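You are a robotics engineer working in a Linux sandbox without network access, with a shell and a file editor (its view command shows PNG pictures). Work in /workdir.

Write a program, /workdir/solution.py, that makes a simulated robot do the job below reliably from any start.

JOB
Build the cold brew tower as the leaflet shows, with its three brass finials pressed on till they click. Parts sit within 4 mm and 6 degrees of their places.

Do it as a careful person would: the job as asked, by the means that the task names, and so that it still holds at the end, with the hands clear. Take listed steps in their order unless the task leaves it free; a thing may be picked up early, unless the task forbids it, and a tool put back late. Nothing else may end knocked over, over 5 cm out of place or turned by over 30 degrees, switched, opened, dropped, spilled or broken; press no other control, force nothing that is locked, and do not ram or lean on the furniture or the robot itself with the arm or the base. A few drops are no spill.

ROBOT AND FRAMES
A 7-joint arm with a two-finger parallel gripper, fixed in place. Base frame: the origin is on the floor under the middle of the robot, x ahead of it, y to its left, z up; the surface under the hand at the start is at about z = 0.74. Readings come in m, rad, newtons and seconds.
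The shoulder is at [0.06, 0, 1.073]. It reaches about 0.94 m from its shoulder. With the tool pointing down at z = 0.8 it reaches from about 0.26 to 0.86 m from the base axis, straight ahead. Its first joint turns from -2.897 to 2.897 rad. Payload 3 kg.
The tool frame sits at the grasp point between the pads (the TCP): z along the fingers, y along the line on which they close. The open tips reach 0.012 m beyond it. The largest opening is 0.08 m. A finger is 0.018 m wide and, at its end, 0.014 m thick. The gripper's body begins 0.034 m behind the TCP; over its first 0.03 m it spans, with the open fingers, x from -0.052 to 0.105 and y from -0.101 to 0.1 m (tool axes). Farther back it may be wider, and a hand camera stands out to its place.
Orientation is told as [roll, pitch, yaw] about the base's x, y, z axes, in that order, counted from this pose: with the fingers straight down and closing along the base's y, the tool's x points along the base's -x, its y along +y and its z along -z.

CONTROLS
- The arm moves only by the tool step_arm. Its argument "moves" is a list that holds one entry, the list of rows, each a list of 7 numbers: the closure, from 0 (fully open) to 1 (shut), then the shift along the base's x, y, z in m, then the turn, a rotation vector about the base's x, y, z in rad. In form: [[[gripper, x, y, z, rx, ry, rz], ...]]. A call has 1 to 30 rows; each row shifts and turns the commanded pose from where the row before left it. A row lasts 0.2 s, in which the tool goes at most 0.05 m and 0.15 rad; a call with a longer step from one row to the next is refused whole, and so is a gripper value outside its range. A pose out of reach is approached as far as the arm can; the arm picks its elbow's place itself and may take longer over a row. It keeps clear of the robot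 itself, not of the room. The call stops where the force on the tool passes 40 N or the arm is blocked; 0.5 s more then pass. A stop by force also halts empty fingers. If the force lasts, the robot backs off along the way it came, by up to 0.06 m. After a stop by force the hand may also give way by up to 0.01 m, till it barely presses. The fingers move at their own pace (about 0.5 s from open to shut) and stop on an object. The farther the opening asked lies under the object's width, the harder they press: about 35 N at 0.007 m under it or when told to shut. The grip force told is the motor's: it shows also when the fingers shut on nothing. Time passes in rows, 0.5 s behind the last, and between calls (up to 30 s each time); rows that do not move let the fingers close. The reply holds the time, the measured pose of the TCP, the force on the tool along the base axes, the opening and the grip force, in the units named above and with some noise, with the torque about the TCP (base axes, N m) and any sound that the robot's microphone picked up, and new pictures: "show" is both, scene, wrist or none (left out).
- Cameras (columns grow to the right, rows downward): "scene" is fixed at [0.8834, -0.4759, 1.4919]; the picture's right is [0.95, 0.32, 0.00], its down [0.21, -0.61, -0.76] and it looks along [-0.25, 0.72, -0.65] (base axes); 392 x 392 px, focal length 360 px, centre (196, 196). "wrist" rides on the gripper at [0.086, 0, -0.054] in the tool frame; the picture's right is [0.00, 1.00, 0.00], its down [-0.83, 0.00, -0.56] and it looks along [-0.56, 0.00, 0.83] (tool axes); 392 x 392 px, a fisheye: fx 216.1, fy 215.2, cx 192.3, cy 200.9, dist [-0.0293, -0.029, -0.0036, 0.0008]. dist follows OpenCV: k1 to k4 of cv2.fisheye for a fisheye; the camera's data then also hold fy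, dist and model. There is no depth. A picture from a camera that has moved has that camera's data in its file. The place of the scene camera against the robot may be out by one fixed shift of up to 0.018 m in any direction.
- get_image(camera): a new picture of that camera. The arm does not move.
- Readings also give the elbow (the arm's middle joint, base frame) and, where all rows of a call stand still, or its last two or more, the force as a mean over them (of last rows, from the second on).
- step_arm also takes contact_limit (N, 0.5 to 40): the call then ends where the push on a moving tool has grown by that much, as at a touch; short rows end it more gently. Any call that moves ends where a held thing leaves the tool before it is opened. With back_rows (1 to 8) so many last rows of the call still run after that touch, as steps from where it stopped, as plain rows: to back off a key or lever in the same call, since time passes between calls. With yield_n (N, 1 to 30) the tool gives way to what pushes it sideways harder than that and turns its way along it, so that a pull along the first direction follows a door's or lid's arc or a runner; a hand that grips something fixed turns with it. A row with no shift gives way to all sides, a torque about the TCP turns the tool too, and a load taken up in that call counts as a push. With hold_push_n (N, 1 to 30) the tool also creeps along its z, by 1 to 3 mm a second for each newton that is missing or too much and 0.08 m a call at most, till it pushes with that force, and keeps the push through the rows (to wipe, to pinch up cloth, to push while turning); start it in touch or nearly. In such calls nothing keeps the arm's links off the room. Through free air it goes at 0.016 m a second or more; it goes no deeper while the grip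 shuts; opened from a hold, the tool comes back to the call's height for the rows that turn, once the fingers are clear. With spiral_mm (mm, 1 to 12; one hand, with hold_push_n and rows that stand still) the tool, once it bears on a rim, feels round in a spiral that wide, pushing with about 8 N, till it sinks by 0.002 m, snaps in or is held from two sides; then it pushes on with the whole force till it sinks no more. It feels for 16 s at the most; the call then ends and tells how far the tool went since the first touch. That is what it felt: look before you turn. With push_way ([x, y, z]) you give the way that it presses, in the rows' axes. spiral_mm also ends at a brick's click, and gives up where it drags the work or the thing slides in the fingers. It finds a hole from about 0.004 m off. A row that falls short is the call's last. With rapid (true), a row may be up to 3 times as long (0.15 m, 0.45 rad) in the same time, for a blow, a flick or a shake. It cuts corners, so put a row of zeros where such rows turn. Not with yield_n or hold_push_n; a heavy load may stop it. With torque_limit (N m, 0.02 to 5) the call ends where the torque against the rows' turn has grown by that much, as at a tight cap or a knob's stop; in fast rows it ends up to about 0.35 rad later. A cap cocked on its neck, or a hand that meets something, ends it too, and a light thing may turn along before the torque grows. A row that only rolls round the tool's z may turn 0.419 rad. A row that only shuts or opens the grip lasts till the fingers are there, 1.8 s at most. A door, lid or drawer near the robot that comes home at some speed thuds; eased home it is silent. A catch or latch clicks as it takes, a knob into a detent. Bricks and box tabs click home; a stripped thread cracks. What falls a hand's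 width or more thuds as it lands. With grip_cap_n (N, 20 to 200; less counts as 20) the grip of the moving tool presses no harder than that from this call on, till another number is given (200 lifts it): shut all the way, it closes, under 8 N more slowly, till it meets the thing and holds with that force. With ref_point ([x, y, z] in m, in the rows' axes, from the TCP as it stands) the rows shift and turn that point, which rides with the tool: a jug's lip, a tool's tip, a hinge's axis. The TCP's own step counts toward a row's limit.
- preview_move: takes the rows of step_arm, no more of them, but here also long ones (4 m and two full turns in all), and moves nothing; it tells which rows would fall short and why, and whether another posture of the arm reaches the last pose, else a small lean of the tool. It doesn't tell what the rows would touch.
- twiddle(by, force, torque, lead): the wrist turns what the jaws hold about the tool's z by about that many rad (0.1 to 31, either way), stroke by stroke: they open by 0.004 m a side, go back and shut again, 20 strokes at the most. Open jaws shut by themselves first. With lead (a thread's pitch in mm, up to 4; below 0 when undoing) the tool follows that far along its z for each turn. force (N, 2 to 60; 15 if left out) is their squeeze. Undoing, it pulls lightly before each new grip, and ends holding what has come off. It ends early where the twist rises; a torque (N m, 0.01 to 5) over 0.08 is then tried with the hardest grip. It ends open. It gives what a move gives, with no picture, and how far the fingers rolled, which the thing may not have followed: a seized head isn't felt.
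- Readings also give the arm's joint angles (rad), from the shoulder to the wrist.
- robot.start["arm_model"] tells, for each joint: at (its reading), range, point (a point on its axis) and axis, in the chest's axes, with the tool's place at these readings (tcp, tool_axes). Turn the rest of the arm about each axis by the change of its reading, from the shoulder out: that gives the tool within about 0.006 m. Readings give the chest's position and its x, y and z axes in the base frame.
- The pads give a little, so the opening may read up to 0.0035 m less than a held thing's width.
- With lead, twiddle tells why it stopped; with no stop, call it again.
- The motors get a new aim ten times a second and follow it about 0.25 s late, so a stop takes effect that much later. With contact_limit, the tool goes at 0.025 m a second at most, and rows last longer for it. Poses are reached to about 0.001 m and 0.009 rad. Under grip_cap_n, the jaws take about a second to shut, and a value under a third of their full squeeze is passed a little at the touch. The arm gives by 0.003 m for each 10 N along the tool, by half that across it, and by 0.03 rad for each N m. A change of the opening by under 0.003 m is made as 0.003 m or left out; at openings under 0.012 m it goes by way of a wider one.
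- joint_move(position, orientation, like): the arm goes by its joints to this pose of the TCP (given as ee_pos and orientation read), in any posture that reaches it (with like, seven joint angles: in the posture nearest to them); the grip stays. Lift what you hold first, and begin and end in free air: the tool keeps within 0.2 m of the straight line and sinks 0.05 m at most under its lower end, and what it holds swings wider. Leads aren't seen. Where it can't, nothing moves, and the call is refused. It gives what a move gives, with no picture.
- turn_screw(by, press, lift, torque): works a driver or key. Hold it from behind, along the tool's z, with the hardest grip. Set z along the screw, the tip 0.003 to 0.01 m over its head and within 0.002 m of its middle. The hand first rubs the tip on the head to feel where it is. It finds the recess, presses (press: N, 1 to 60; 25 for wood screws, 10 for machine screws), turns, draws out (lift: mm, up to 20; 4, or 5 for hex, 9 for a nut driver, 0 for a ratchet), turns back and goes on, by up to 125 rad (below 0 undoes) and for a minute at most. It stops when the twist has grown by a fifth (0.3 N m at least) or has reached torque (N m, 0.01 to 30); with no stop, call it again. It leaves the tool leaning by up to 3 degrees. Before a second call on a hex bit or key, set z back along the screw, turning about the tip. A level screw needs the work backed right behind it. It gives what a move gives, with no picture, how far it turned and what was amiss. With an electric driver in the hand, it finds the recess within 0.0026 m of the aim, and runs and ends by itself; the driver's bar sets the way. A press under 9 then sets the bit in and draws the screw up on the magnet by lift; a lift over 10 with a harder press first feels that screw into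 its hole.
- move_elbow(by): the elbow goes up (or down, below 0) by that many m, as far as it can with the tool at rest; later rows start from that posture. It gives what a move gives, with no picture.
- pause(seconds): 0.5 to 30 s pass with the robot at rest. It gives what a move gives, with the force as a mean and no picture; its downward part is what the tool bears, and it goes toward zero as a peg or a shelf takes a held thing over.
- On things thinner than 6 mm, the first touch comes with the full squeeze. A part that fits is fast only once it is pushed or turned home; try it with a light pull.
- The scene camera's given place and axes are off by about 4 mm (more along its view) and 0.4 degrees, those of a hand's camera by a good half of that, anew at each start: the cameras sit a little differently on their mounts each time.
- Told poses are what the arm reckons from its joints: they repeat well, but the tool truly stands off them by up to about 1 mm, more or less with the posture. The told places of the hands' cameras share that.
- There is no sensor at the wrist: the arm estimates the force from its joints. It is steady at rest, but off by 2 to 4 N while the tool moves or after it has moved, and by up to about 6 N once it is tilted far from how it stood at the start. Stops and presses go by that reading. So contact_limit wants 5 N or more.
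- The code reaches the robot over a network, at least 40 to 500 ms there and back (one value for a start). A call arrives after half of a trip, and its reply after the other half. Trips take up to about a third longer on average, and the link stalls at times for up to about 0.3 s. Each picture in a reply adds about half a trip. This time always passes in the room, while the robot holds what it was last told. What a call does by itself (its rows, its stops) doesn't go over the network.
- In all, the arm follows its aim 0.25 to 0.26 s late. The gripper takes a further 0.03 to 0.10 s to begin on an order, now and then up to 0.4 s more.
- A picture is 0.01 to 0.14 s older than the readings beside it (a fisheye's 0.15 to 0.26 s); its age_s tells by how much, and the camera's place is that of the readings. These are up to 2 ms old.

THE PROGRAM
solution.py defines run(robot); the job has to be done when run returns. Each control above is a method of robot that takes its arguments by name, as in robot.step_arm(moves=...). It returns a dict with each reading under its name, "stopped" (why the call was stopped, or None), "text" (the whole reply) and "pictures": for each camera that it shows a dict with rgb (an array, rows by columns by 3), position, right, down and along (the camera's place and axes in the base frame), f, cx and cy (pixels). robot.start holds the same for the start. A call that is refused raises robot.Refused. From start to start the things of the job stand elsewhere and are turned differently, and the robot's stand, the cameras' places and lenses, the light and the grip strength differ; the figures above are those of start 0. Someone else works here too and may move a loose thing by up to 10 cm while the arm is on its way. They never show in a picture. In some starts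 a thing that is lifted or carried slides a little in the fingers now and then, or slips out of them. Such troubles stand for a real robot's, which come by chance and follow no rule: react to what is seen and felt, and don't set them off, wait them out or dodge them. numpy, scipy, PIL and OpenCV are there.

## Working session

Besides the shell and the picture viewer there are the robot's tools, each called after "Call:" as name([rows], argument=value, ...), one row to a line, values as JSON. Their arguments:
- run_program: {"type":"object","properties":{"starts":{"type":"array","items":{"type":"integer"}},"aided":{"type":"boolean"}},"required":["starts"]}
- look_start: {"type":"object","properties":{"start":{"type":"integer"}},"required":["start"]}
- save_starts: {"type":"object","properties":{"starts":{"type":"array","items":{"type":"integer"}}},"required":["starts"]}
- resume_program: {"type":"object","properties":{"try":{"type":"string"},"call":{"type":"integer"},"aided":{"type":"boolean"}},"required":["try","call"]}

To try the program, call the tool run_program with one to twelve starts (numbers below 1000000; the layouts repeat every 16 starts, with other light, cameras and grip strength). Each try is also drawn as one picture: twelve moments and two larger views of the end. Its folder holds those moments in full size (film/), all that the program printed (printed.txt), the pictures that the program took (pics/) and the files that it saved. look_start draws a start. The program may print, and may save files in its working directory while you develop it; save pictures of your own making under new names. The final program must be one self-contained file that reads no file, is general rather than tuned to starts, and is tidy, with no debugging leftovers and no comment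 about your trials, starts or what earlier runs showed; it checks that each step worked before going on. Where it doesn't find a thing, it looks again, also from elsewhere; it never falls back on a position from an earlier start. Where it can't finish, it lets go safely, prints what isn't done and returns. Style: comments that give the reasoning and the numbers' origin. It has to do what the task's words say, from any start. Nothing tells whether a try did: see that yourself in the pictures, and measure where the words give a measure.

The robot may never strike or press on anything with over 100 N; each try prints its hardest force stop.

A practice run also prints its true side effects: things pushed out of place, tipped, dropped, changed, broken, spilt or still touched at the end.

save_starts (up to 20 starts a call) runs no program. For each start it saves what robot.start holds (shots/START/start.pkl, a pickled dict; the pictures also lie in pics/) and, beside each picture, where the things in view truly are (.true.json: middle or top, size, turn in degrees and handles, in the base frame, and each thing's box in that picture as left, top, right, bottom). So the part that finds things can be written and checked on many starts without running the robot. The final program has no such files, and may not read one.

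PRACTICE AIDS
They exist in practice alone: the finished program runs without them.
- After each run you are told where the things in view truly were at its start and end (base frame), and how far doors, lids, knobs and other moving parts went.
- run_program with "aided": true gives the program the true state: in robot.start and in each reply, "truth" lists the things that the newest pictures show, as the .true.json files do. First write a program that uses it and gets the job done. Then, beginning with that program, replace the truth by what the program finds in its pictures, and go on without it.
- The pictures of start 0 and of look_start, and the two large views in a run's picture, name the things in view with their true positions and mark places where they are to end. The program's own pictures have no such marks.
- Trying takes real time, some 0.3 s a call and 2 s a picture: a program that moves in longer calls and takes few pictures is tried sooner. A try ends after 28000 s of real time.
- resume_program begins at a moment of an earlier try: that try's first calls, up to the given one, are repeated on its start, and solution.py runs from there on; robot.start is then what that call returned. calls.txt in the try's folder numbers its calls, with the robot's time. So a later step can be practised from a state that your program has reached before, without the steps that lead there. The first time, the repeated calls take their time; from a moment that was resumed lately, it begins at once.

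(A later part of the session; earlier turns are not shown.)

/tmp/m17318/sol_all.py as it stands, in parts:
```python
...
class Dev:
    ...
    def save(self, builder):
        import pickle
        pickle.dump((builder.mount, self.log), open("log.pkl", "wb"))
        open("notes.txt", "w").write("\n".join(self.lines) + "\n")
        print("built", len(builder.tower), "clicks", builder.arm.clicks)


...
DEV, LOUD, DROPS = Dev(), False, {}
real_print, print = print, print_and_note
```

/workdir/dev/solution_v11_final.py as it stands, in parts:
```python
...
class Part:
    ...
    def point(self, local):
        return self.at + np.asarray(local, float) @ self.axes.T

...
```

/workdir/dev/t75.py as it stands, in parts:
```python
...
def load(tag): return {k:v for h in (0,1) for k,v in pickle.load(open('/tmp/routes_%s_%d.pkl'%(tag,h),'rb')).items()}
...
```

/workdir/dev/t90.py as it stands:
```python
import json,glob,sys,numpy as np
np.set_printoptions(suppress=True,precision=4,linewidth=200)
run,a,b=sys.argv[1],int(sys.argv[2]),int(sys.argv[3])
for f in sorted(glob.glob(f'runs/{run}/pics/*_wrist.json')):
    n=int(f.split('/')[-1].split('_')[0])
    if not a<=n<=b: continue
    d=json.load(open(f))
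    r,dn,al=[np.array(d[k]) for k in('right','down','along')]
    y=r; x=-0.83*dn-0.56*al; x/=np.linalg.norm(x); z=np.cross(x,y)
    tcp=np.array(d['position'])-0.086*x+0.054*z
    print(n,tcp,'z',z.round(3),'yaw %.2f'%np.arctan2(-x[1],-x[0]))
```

View /workdir/runs/055_start184/film.png

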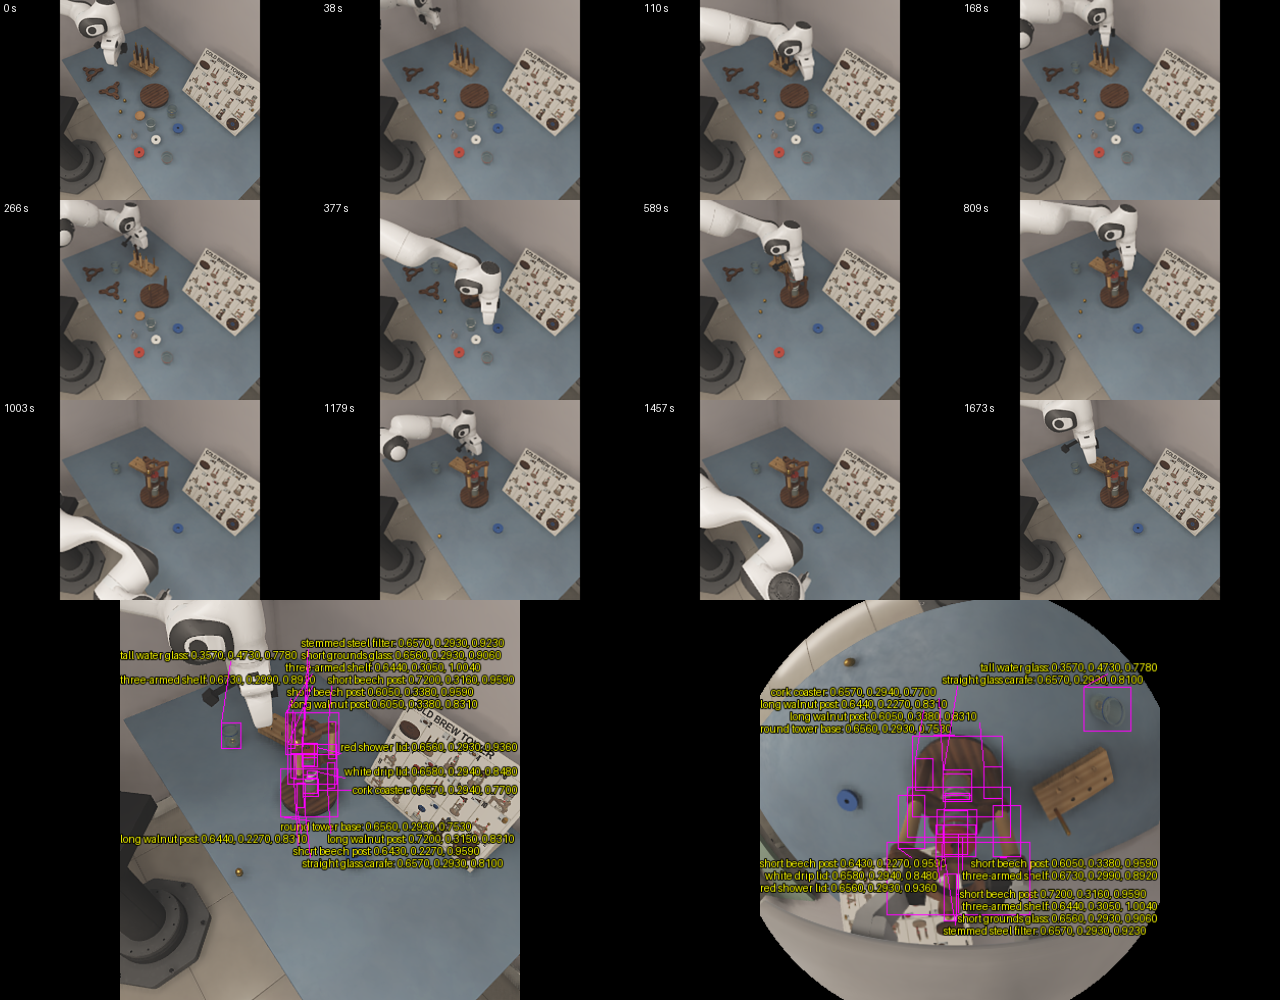

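```bash
cd /workdir; python3 dev/t90.py 055_start184 385 452 | cut -c1-80 | head -50; sed -n 405,440p runs/055_start184/calls.txt | tr '\n' ';'; echo; grep -n "def risk" -B1 -A22 src/d_room.py; sed -n 1,60p src/e_arm.py | head -22
```

```text
391 [0.707  0.3134 1.0476] z [ 0.007  0.002 -1.   ] yaw 0.33
396 [0.7079 0.3119 1.0138] z [-0.042 -0.011 -0.999] yaw 0.33
399 [0.7077 0.3118 1.0483] z [-0.042 -0.012 -0.999] yaw 0.33
401 [0.5336 0.2629 0.7879] z [ 0.008  0.004 -1.   ] yaw 0.51
402 [0.4806 0.2322 0.7881] z [ 0.007  0.005 -1.   ] yaw 0.51
404 [0.481  0.2321 0.7537] z [ 0.007  0.004 -1.   ] yaw 0.51
409 [0.6434 0.2296 1.0462] z [ 0.003  0.008 -1.   ] yaw 0.37
414 [0.6439 0.2282 1.025 ] z [ 0.003  0.008 -1.   ] yaw 0.37
418 [0.6437 0.2281 1.0716] z [ 0.005 -0.    -1.   ] yaw 0.37
424 [0.5575 0.1787 0.7885] z [-0.     0.002 -1.   ] yaw 0.34
425 [0.4767 0.1503 0.7886] z [-0.     0.002 -1.   ] yaw 0.34
427 [0.4766 0.1503 0.7538] z [-0.     0.002 -1.   ] yaw 0.34
434 [0.656  0.0623 0.9498] z [ 0.007  0.002 -1.   ] yaw 0.11
436 [0.756  0.0625 0.9496] z [ 0.004  0.002 -1.   ] yaw 0.09
439 [0.606  0.1492 0.95  ] z [ 0.009 -0.001 -1.   ] yaw 0.26
441 [ 0.6068 -0.0247  0.9494] z [ 0.007  0.001 -1.   ] yaw -0.05
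443 [0.8486 0.0569 0.9499] z [ 0.004  0.003 -1.   ] yaw 0.07
445 [0.7892 0.2953 0.9801] z [ 0.006 -0.    -1.   ] yaw 0.38
447 [0.5216 0.2962 0.9494] z [ 0.003  0.002 -1.   ] yaw 0.57
449 [0.7248 0.376  0.9897] z [-0.001  0.002 -1.   ] yaw 1.53
451 [0.6962 0.4766 0.8392] z [-0.001  0.002 -1.   ] yaw 1.53
405 965.2 s step_arm;406 966.6 s step_arm;407 968.7 s step_arm;408 974.5 s step_arm;409 975.8 s step_arm;410 980.4 s step_arm;411 981.7 s joint_move;412 983.0 s step_arm;413 992.3 s step_arm;414 999.0 s step_arm;415 1000.2 s step_arm;416 1001.9 s joint_move;417 1003.1 s step_arm;418 1012.5 s step_arm;419 1015.0 s step_arm;420 1017.0 s joint_move;421 1018.2 s step_arm;422 1020.8 s step_arm;423 1022.0 s step_arm;424 1027.1 s step_arm;425 1028.4 s step_arm;426 1032.9 s step_arm;427 1034.6 s step_arm;428 1039.9 s step_arm;429 1041.2 s step_arm;430 1044.9 s step_arm;431 1046.1 s step_arm;432 1051.2 s step_arm;433 1053.1 s step_arm;434 1060.6 s step_arm;435 1063.1 s step_arm;436 1064.9 s step_arm;437 1072.6 s step_arm;438 1075.4 s step_arm;439 1076.7 s joint_move;440 1079.0 s step_arm;
217-
218:    def risk(self, poses, held, cylinders):
219-        """What a fall of the held part on the way through the poses may cost: more from
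220-        high up, most over other things, and near the table's edge, to which it may
221-        topple or bounce by a hand's width and half the height of its fall."""
222-        points = np.array([pose.tcp + pose.axes @ held.middle for pose in poses])
223-        heights = points[:, 2] - TABLE
224-        costs = (heights + ramp(distance_to(points, cylinders) - held.shape.radius, 0.015, -0.005)
225-                 + ramp(self.from_edge(points) / (0.1 + 0.5 * heights), 1, 0) ** 2)
226-        return np.linalg.norm(np.diff(points, axis=0), axis=1) @ (costs[1:] + costs[:-1]) / 2
227-
228-    def stopover(self, start, goal, held, balls, cylinders):
229-        """A pose as low as the start, near the goal, by way of which the held part
230-        runs less risk than on the direct way; None if there is none."""
231:        def risk_by(*stops):
232-            try:
233-                legs = [leg for ends in zip(stops, stops[1:]) for leg in self.route(*ends, balls, cylinders)]
234-            except Trouble:
235-                return np.inf
236-            return self.risk([start, *chain(*legs)], held, cylinders)
237-
238-        def at_best(pose):
239-            high = pose.at_height(max(pose.tcp[2], goal.tcp[2]))
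240-            return self.risk([start, *sweep(start, pose), high, *sweep(high, goal)], held, cylinders)
241-
242-        ring = [facing(goal.at_height(start.tcp[2]).tcp + r * way, goal.twist, goal.pitch)
243-                for r in (0.17, 0.22, 0.28) for way in heading(np.arange(24) * np.pi / 12)]
244-        hopes = [(at_best(pose), pose) for pose in ring if pose.possible() and apart(pose.tcp, start.tcp) > 0.05]
245-        best = risk_by(start, goal) - 0.005, None
246-        # The true way may have to lead higher, so that the forearm passes the tower.
247-        for hope, pose in sorted(hopes, key=lambda option: option[0]):
248-            if hope < best[0] and self.shaft(pose, max(goal.tcp[2] - pose.tcp[2], 0), balls, cylinders) > 0.025:
249-                best = min(best, (risk_by(start, pose, goal), pose), key=lambda option: option[0])
250-        return best[1]
251-
252-    def route(self, start, goal, balls, cylinders):
253-        """Legs of poses from start to goal: up, across and down, as low as is

# --------------------------------------------------------------------------
# The arm.
# --------------------------------------------------------------------------

FULL_OPENING = 0.08
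TOUCH = 6.0    # N; the force reading wanders by up to 4 N while the arm moves


class Arm:
    """Turns poses into rows.  Rows count from the commanded pose, so that is
    kept here; after a stop it is wherever the tool has come to rest."""

    def __init__(self, robot):
        self.robot = robot
        self.closure = float(np.clip(1 - robot.start["opening"] / FULL_OPENING, 0, 1))
        self.clicks = self.crashes = 0
        self.adopt(robot.start)

    def adopt(self, reply):
        self.reply = reply
        self.aim_tcp, self.aim_axes = self.tcp, self.axes
```

```bash
cd /workdir; ls runs/055_start178/film | tail -4; python3 - <<'E'
from PIL import Image, ImageDraw
import glob, json, numpy as np
W=Image.new('RGB',(6*300,2*450))
base={178:(.519,.288),179:(.575,.424),180:(.47,.373),181:(.368,.438),182:(.509,.368),183:(.523,.315),184:(.656,.293),185:(.648,.294),186:(.522,.32),187:(.602,.353),188:(.524,.312),189:(.508,.281)}
for i,s in enumerate(range(178,190)):
    d=f'runs/055_start{s}'
    f=sorted(x for x in glob.glob(d+'/film/*') if x.endswith(('.png','.jpg')))[-1]
    im=Image.open(f).convert('RGB'); c=json.load(open(d+'/pics/000_scene.json'))
    p=np.array([*base[s],0.92])-c['position']; z=p@c['along']; k=im.width/392
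    u,v=(c['cx']+c['f']*(p@c['right'])/z)*k,(c['cy']+c['f']*(p@c['down'])/z)*k
    im=im.crop((int(u-55*k),int(v-90*k),int(u+55*k),int(v+75*k))).resize((300,450),Image.LANCZOS)
    ImageDraw.Draw(im).text((4,4),str(s),fill=(255,0,0)); W.paste(im,((i%6)*300,(i//6)*450))
W.save('/tmp/end.png'); print(f)
W=Image.new('RGB',(6*300,2*300))
for i,s in enumerate(range(178,190)):
    f=sorted(glob.glob(f'runs/055_start{s}/pics/*_wrist.png'),key=lambda x:int(x.split('/')[-1].split('_')[0]))[-1]
    im=Image.open(f).convert('RGB').crop((96,130,296,330)).resize((300,300),Image.LANCZOS).point(lambda x:min(255,int(x*1.5)))
    ImageDraw.Draw(im).text((4,4),str(s),fill=(255,0,0)); W.paste(im,((i%6)*300,(i//6)*300))
A=Image.open('/tmp/end.png'); T=Image.new('RGB',(1800,1500)); T.paste(A,(0,0)); T.paste(W,(0,900)); T.save('/tmp/end.png')
E
md5sum solution.py dev/solution_v11_final.py runs/055_start189/solution.py; grep -c "DEV\|open(" solution.py
```

```text
08_778s.png
09_966s.png
10_1131s.png
11_1316s.png
runs/055_start189/film/11_1081s.png
3755f77cdbb46c99a8de9d857cb323d4  solution.py
3755f77cdbb46c99a8de9d857cb323d4  dev/solution_v11_final.py
3755f77cdbb46c99a8de9d857cb323d4  runs/055_start189/solution.py
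0
```

View /tmp/end.png

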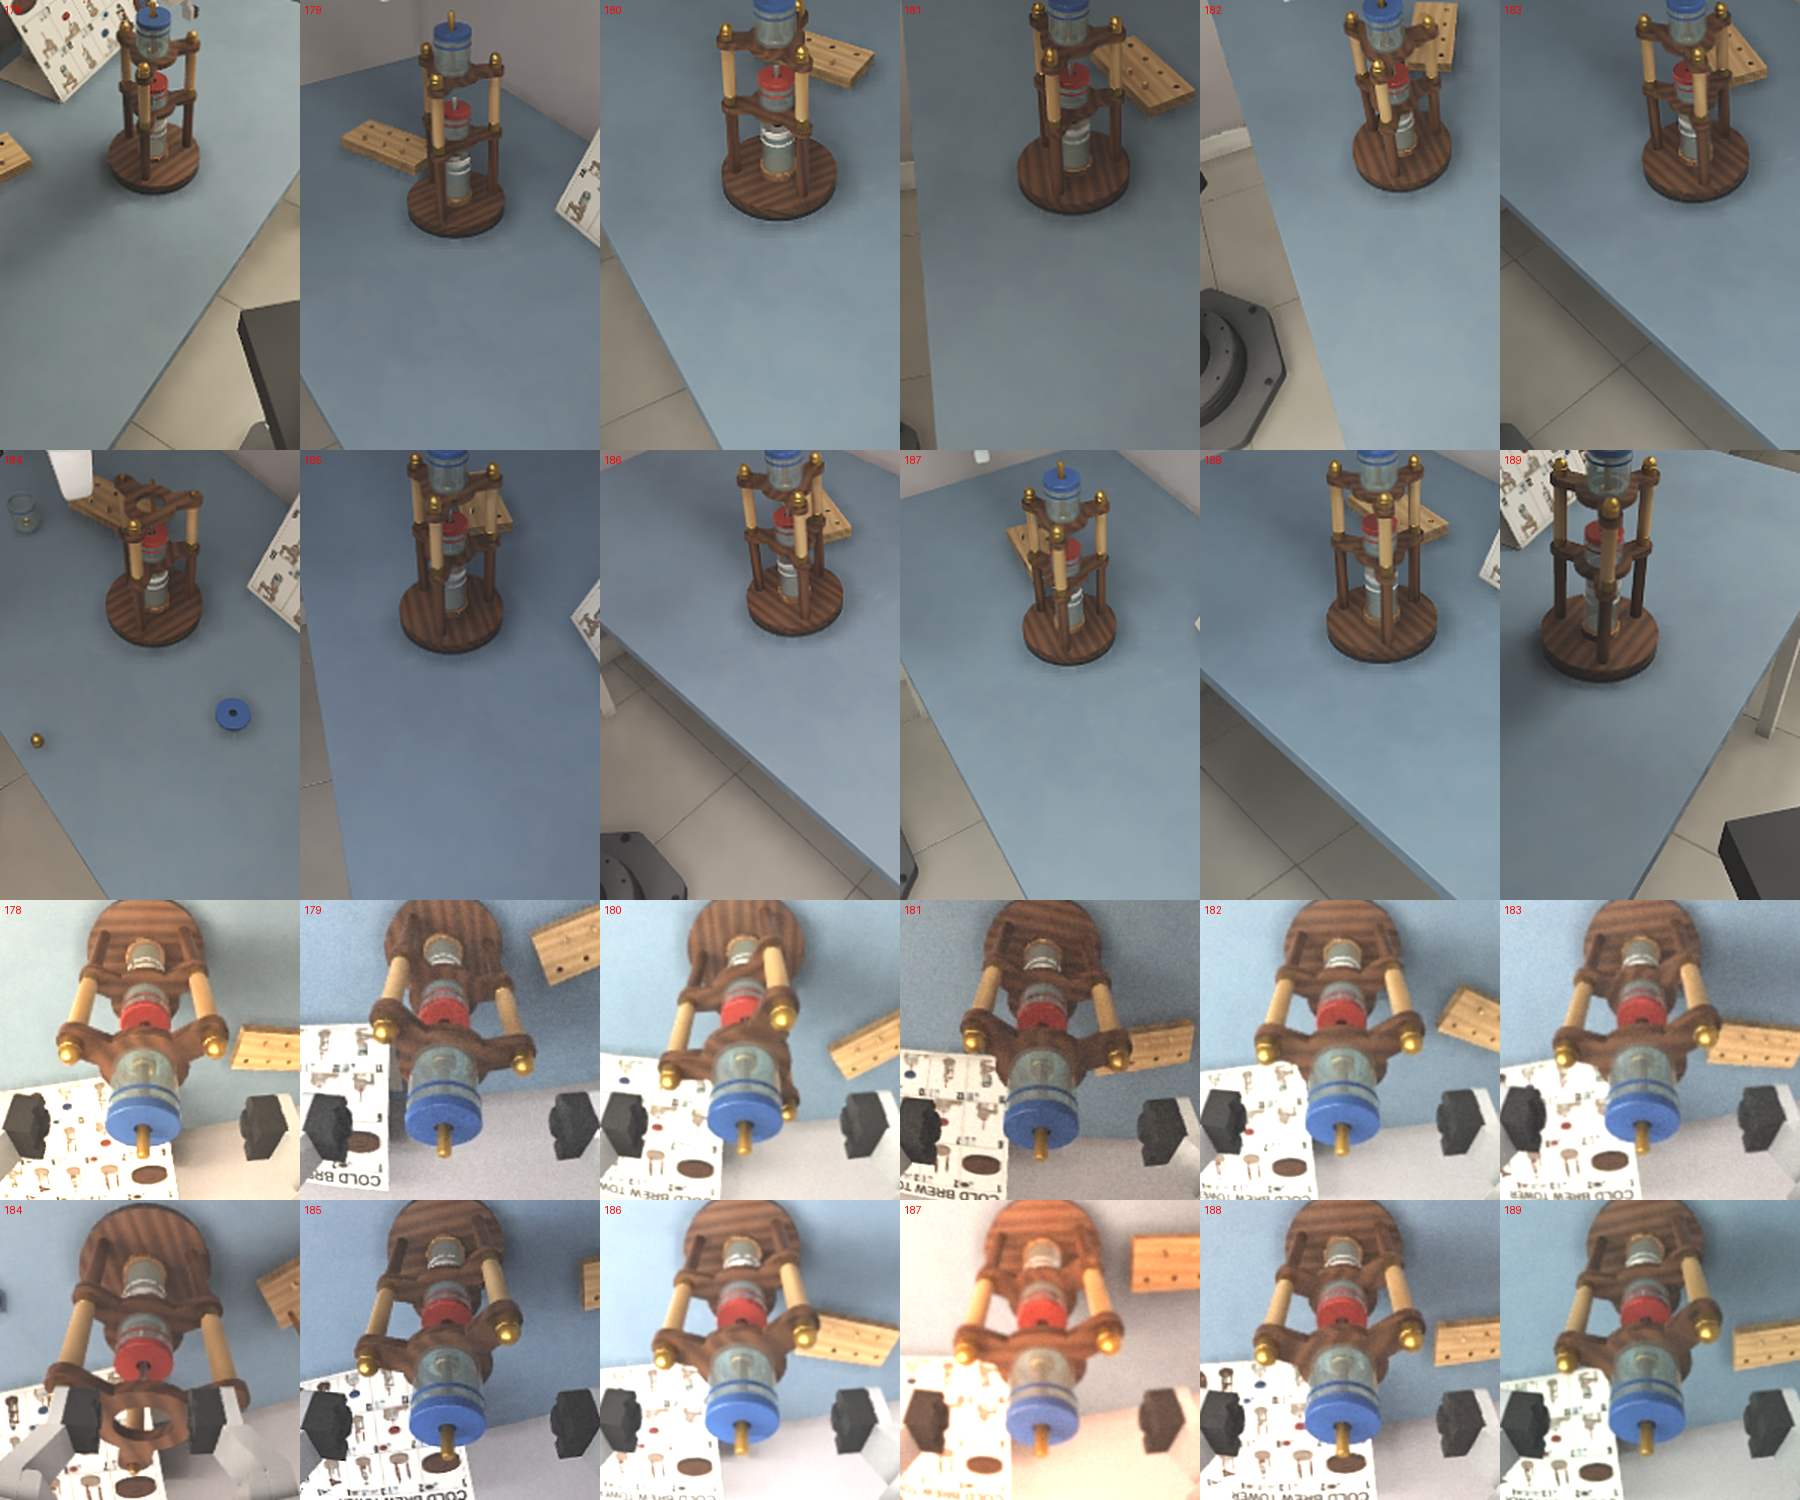

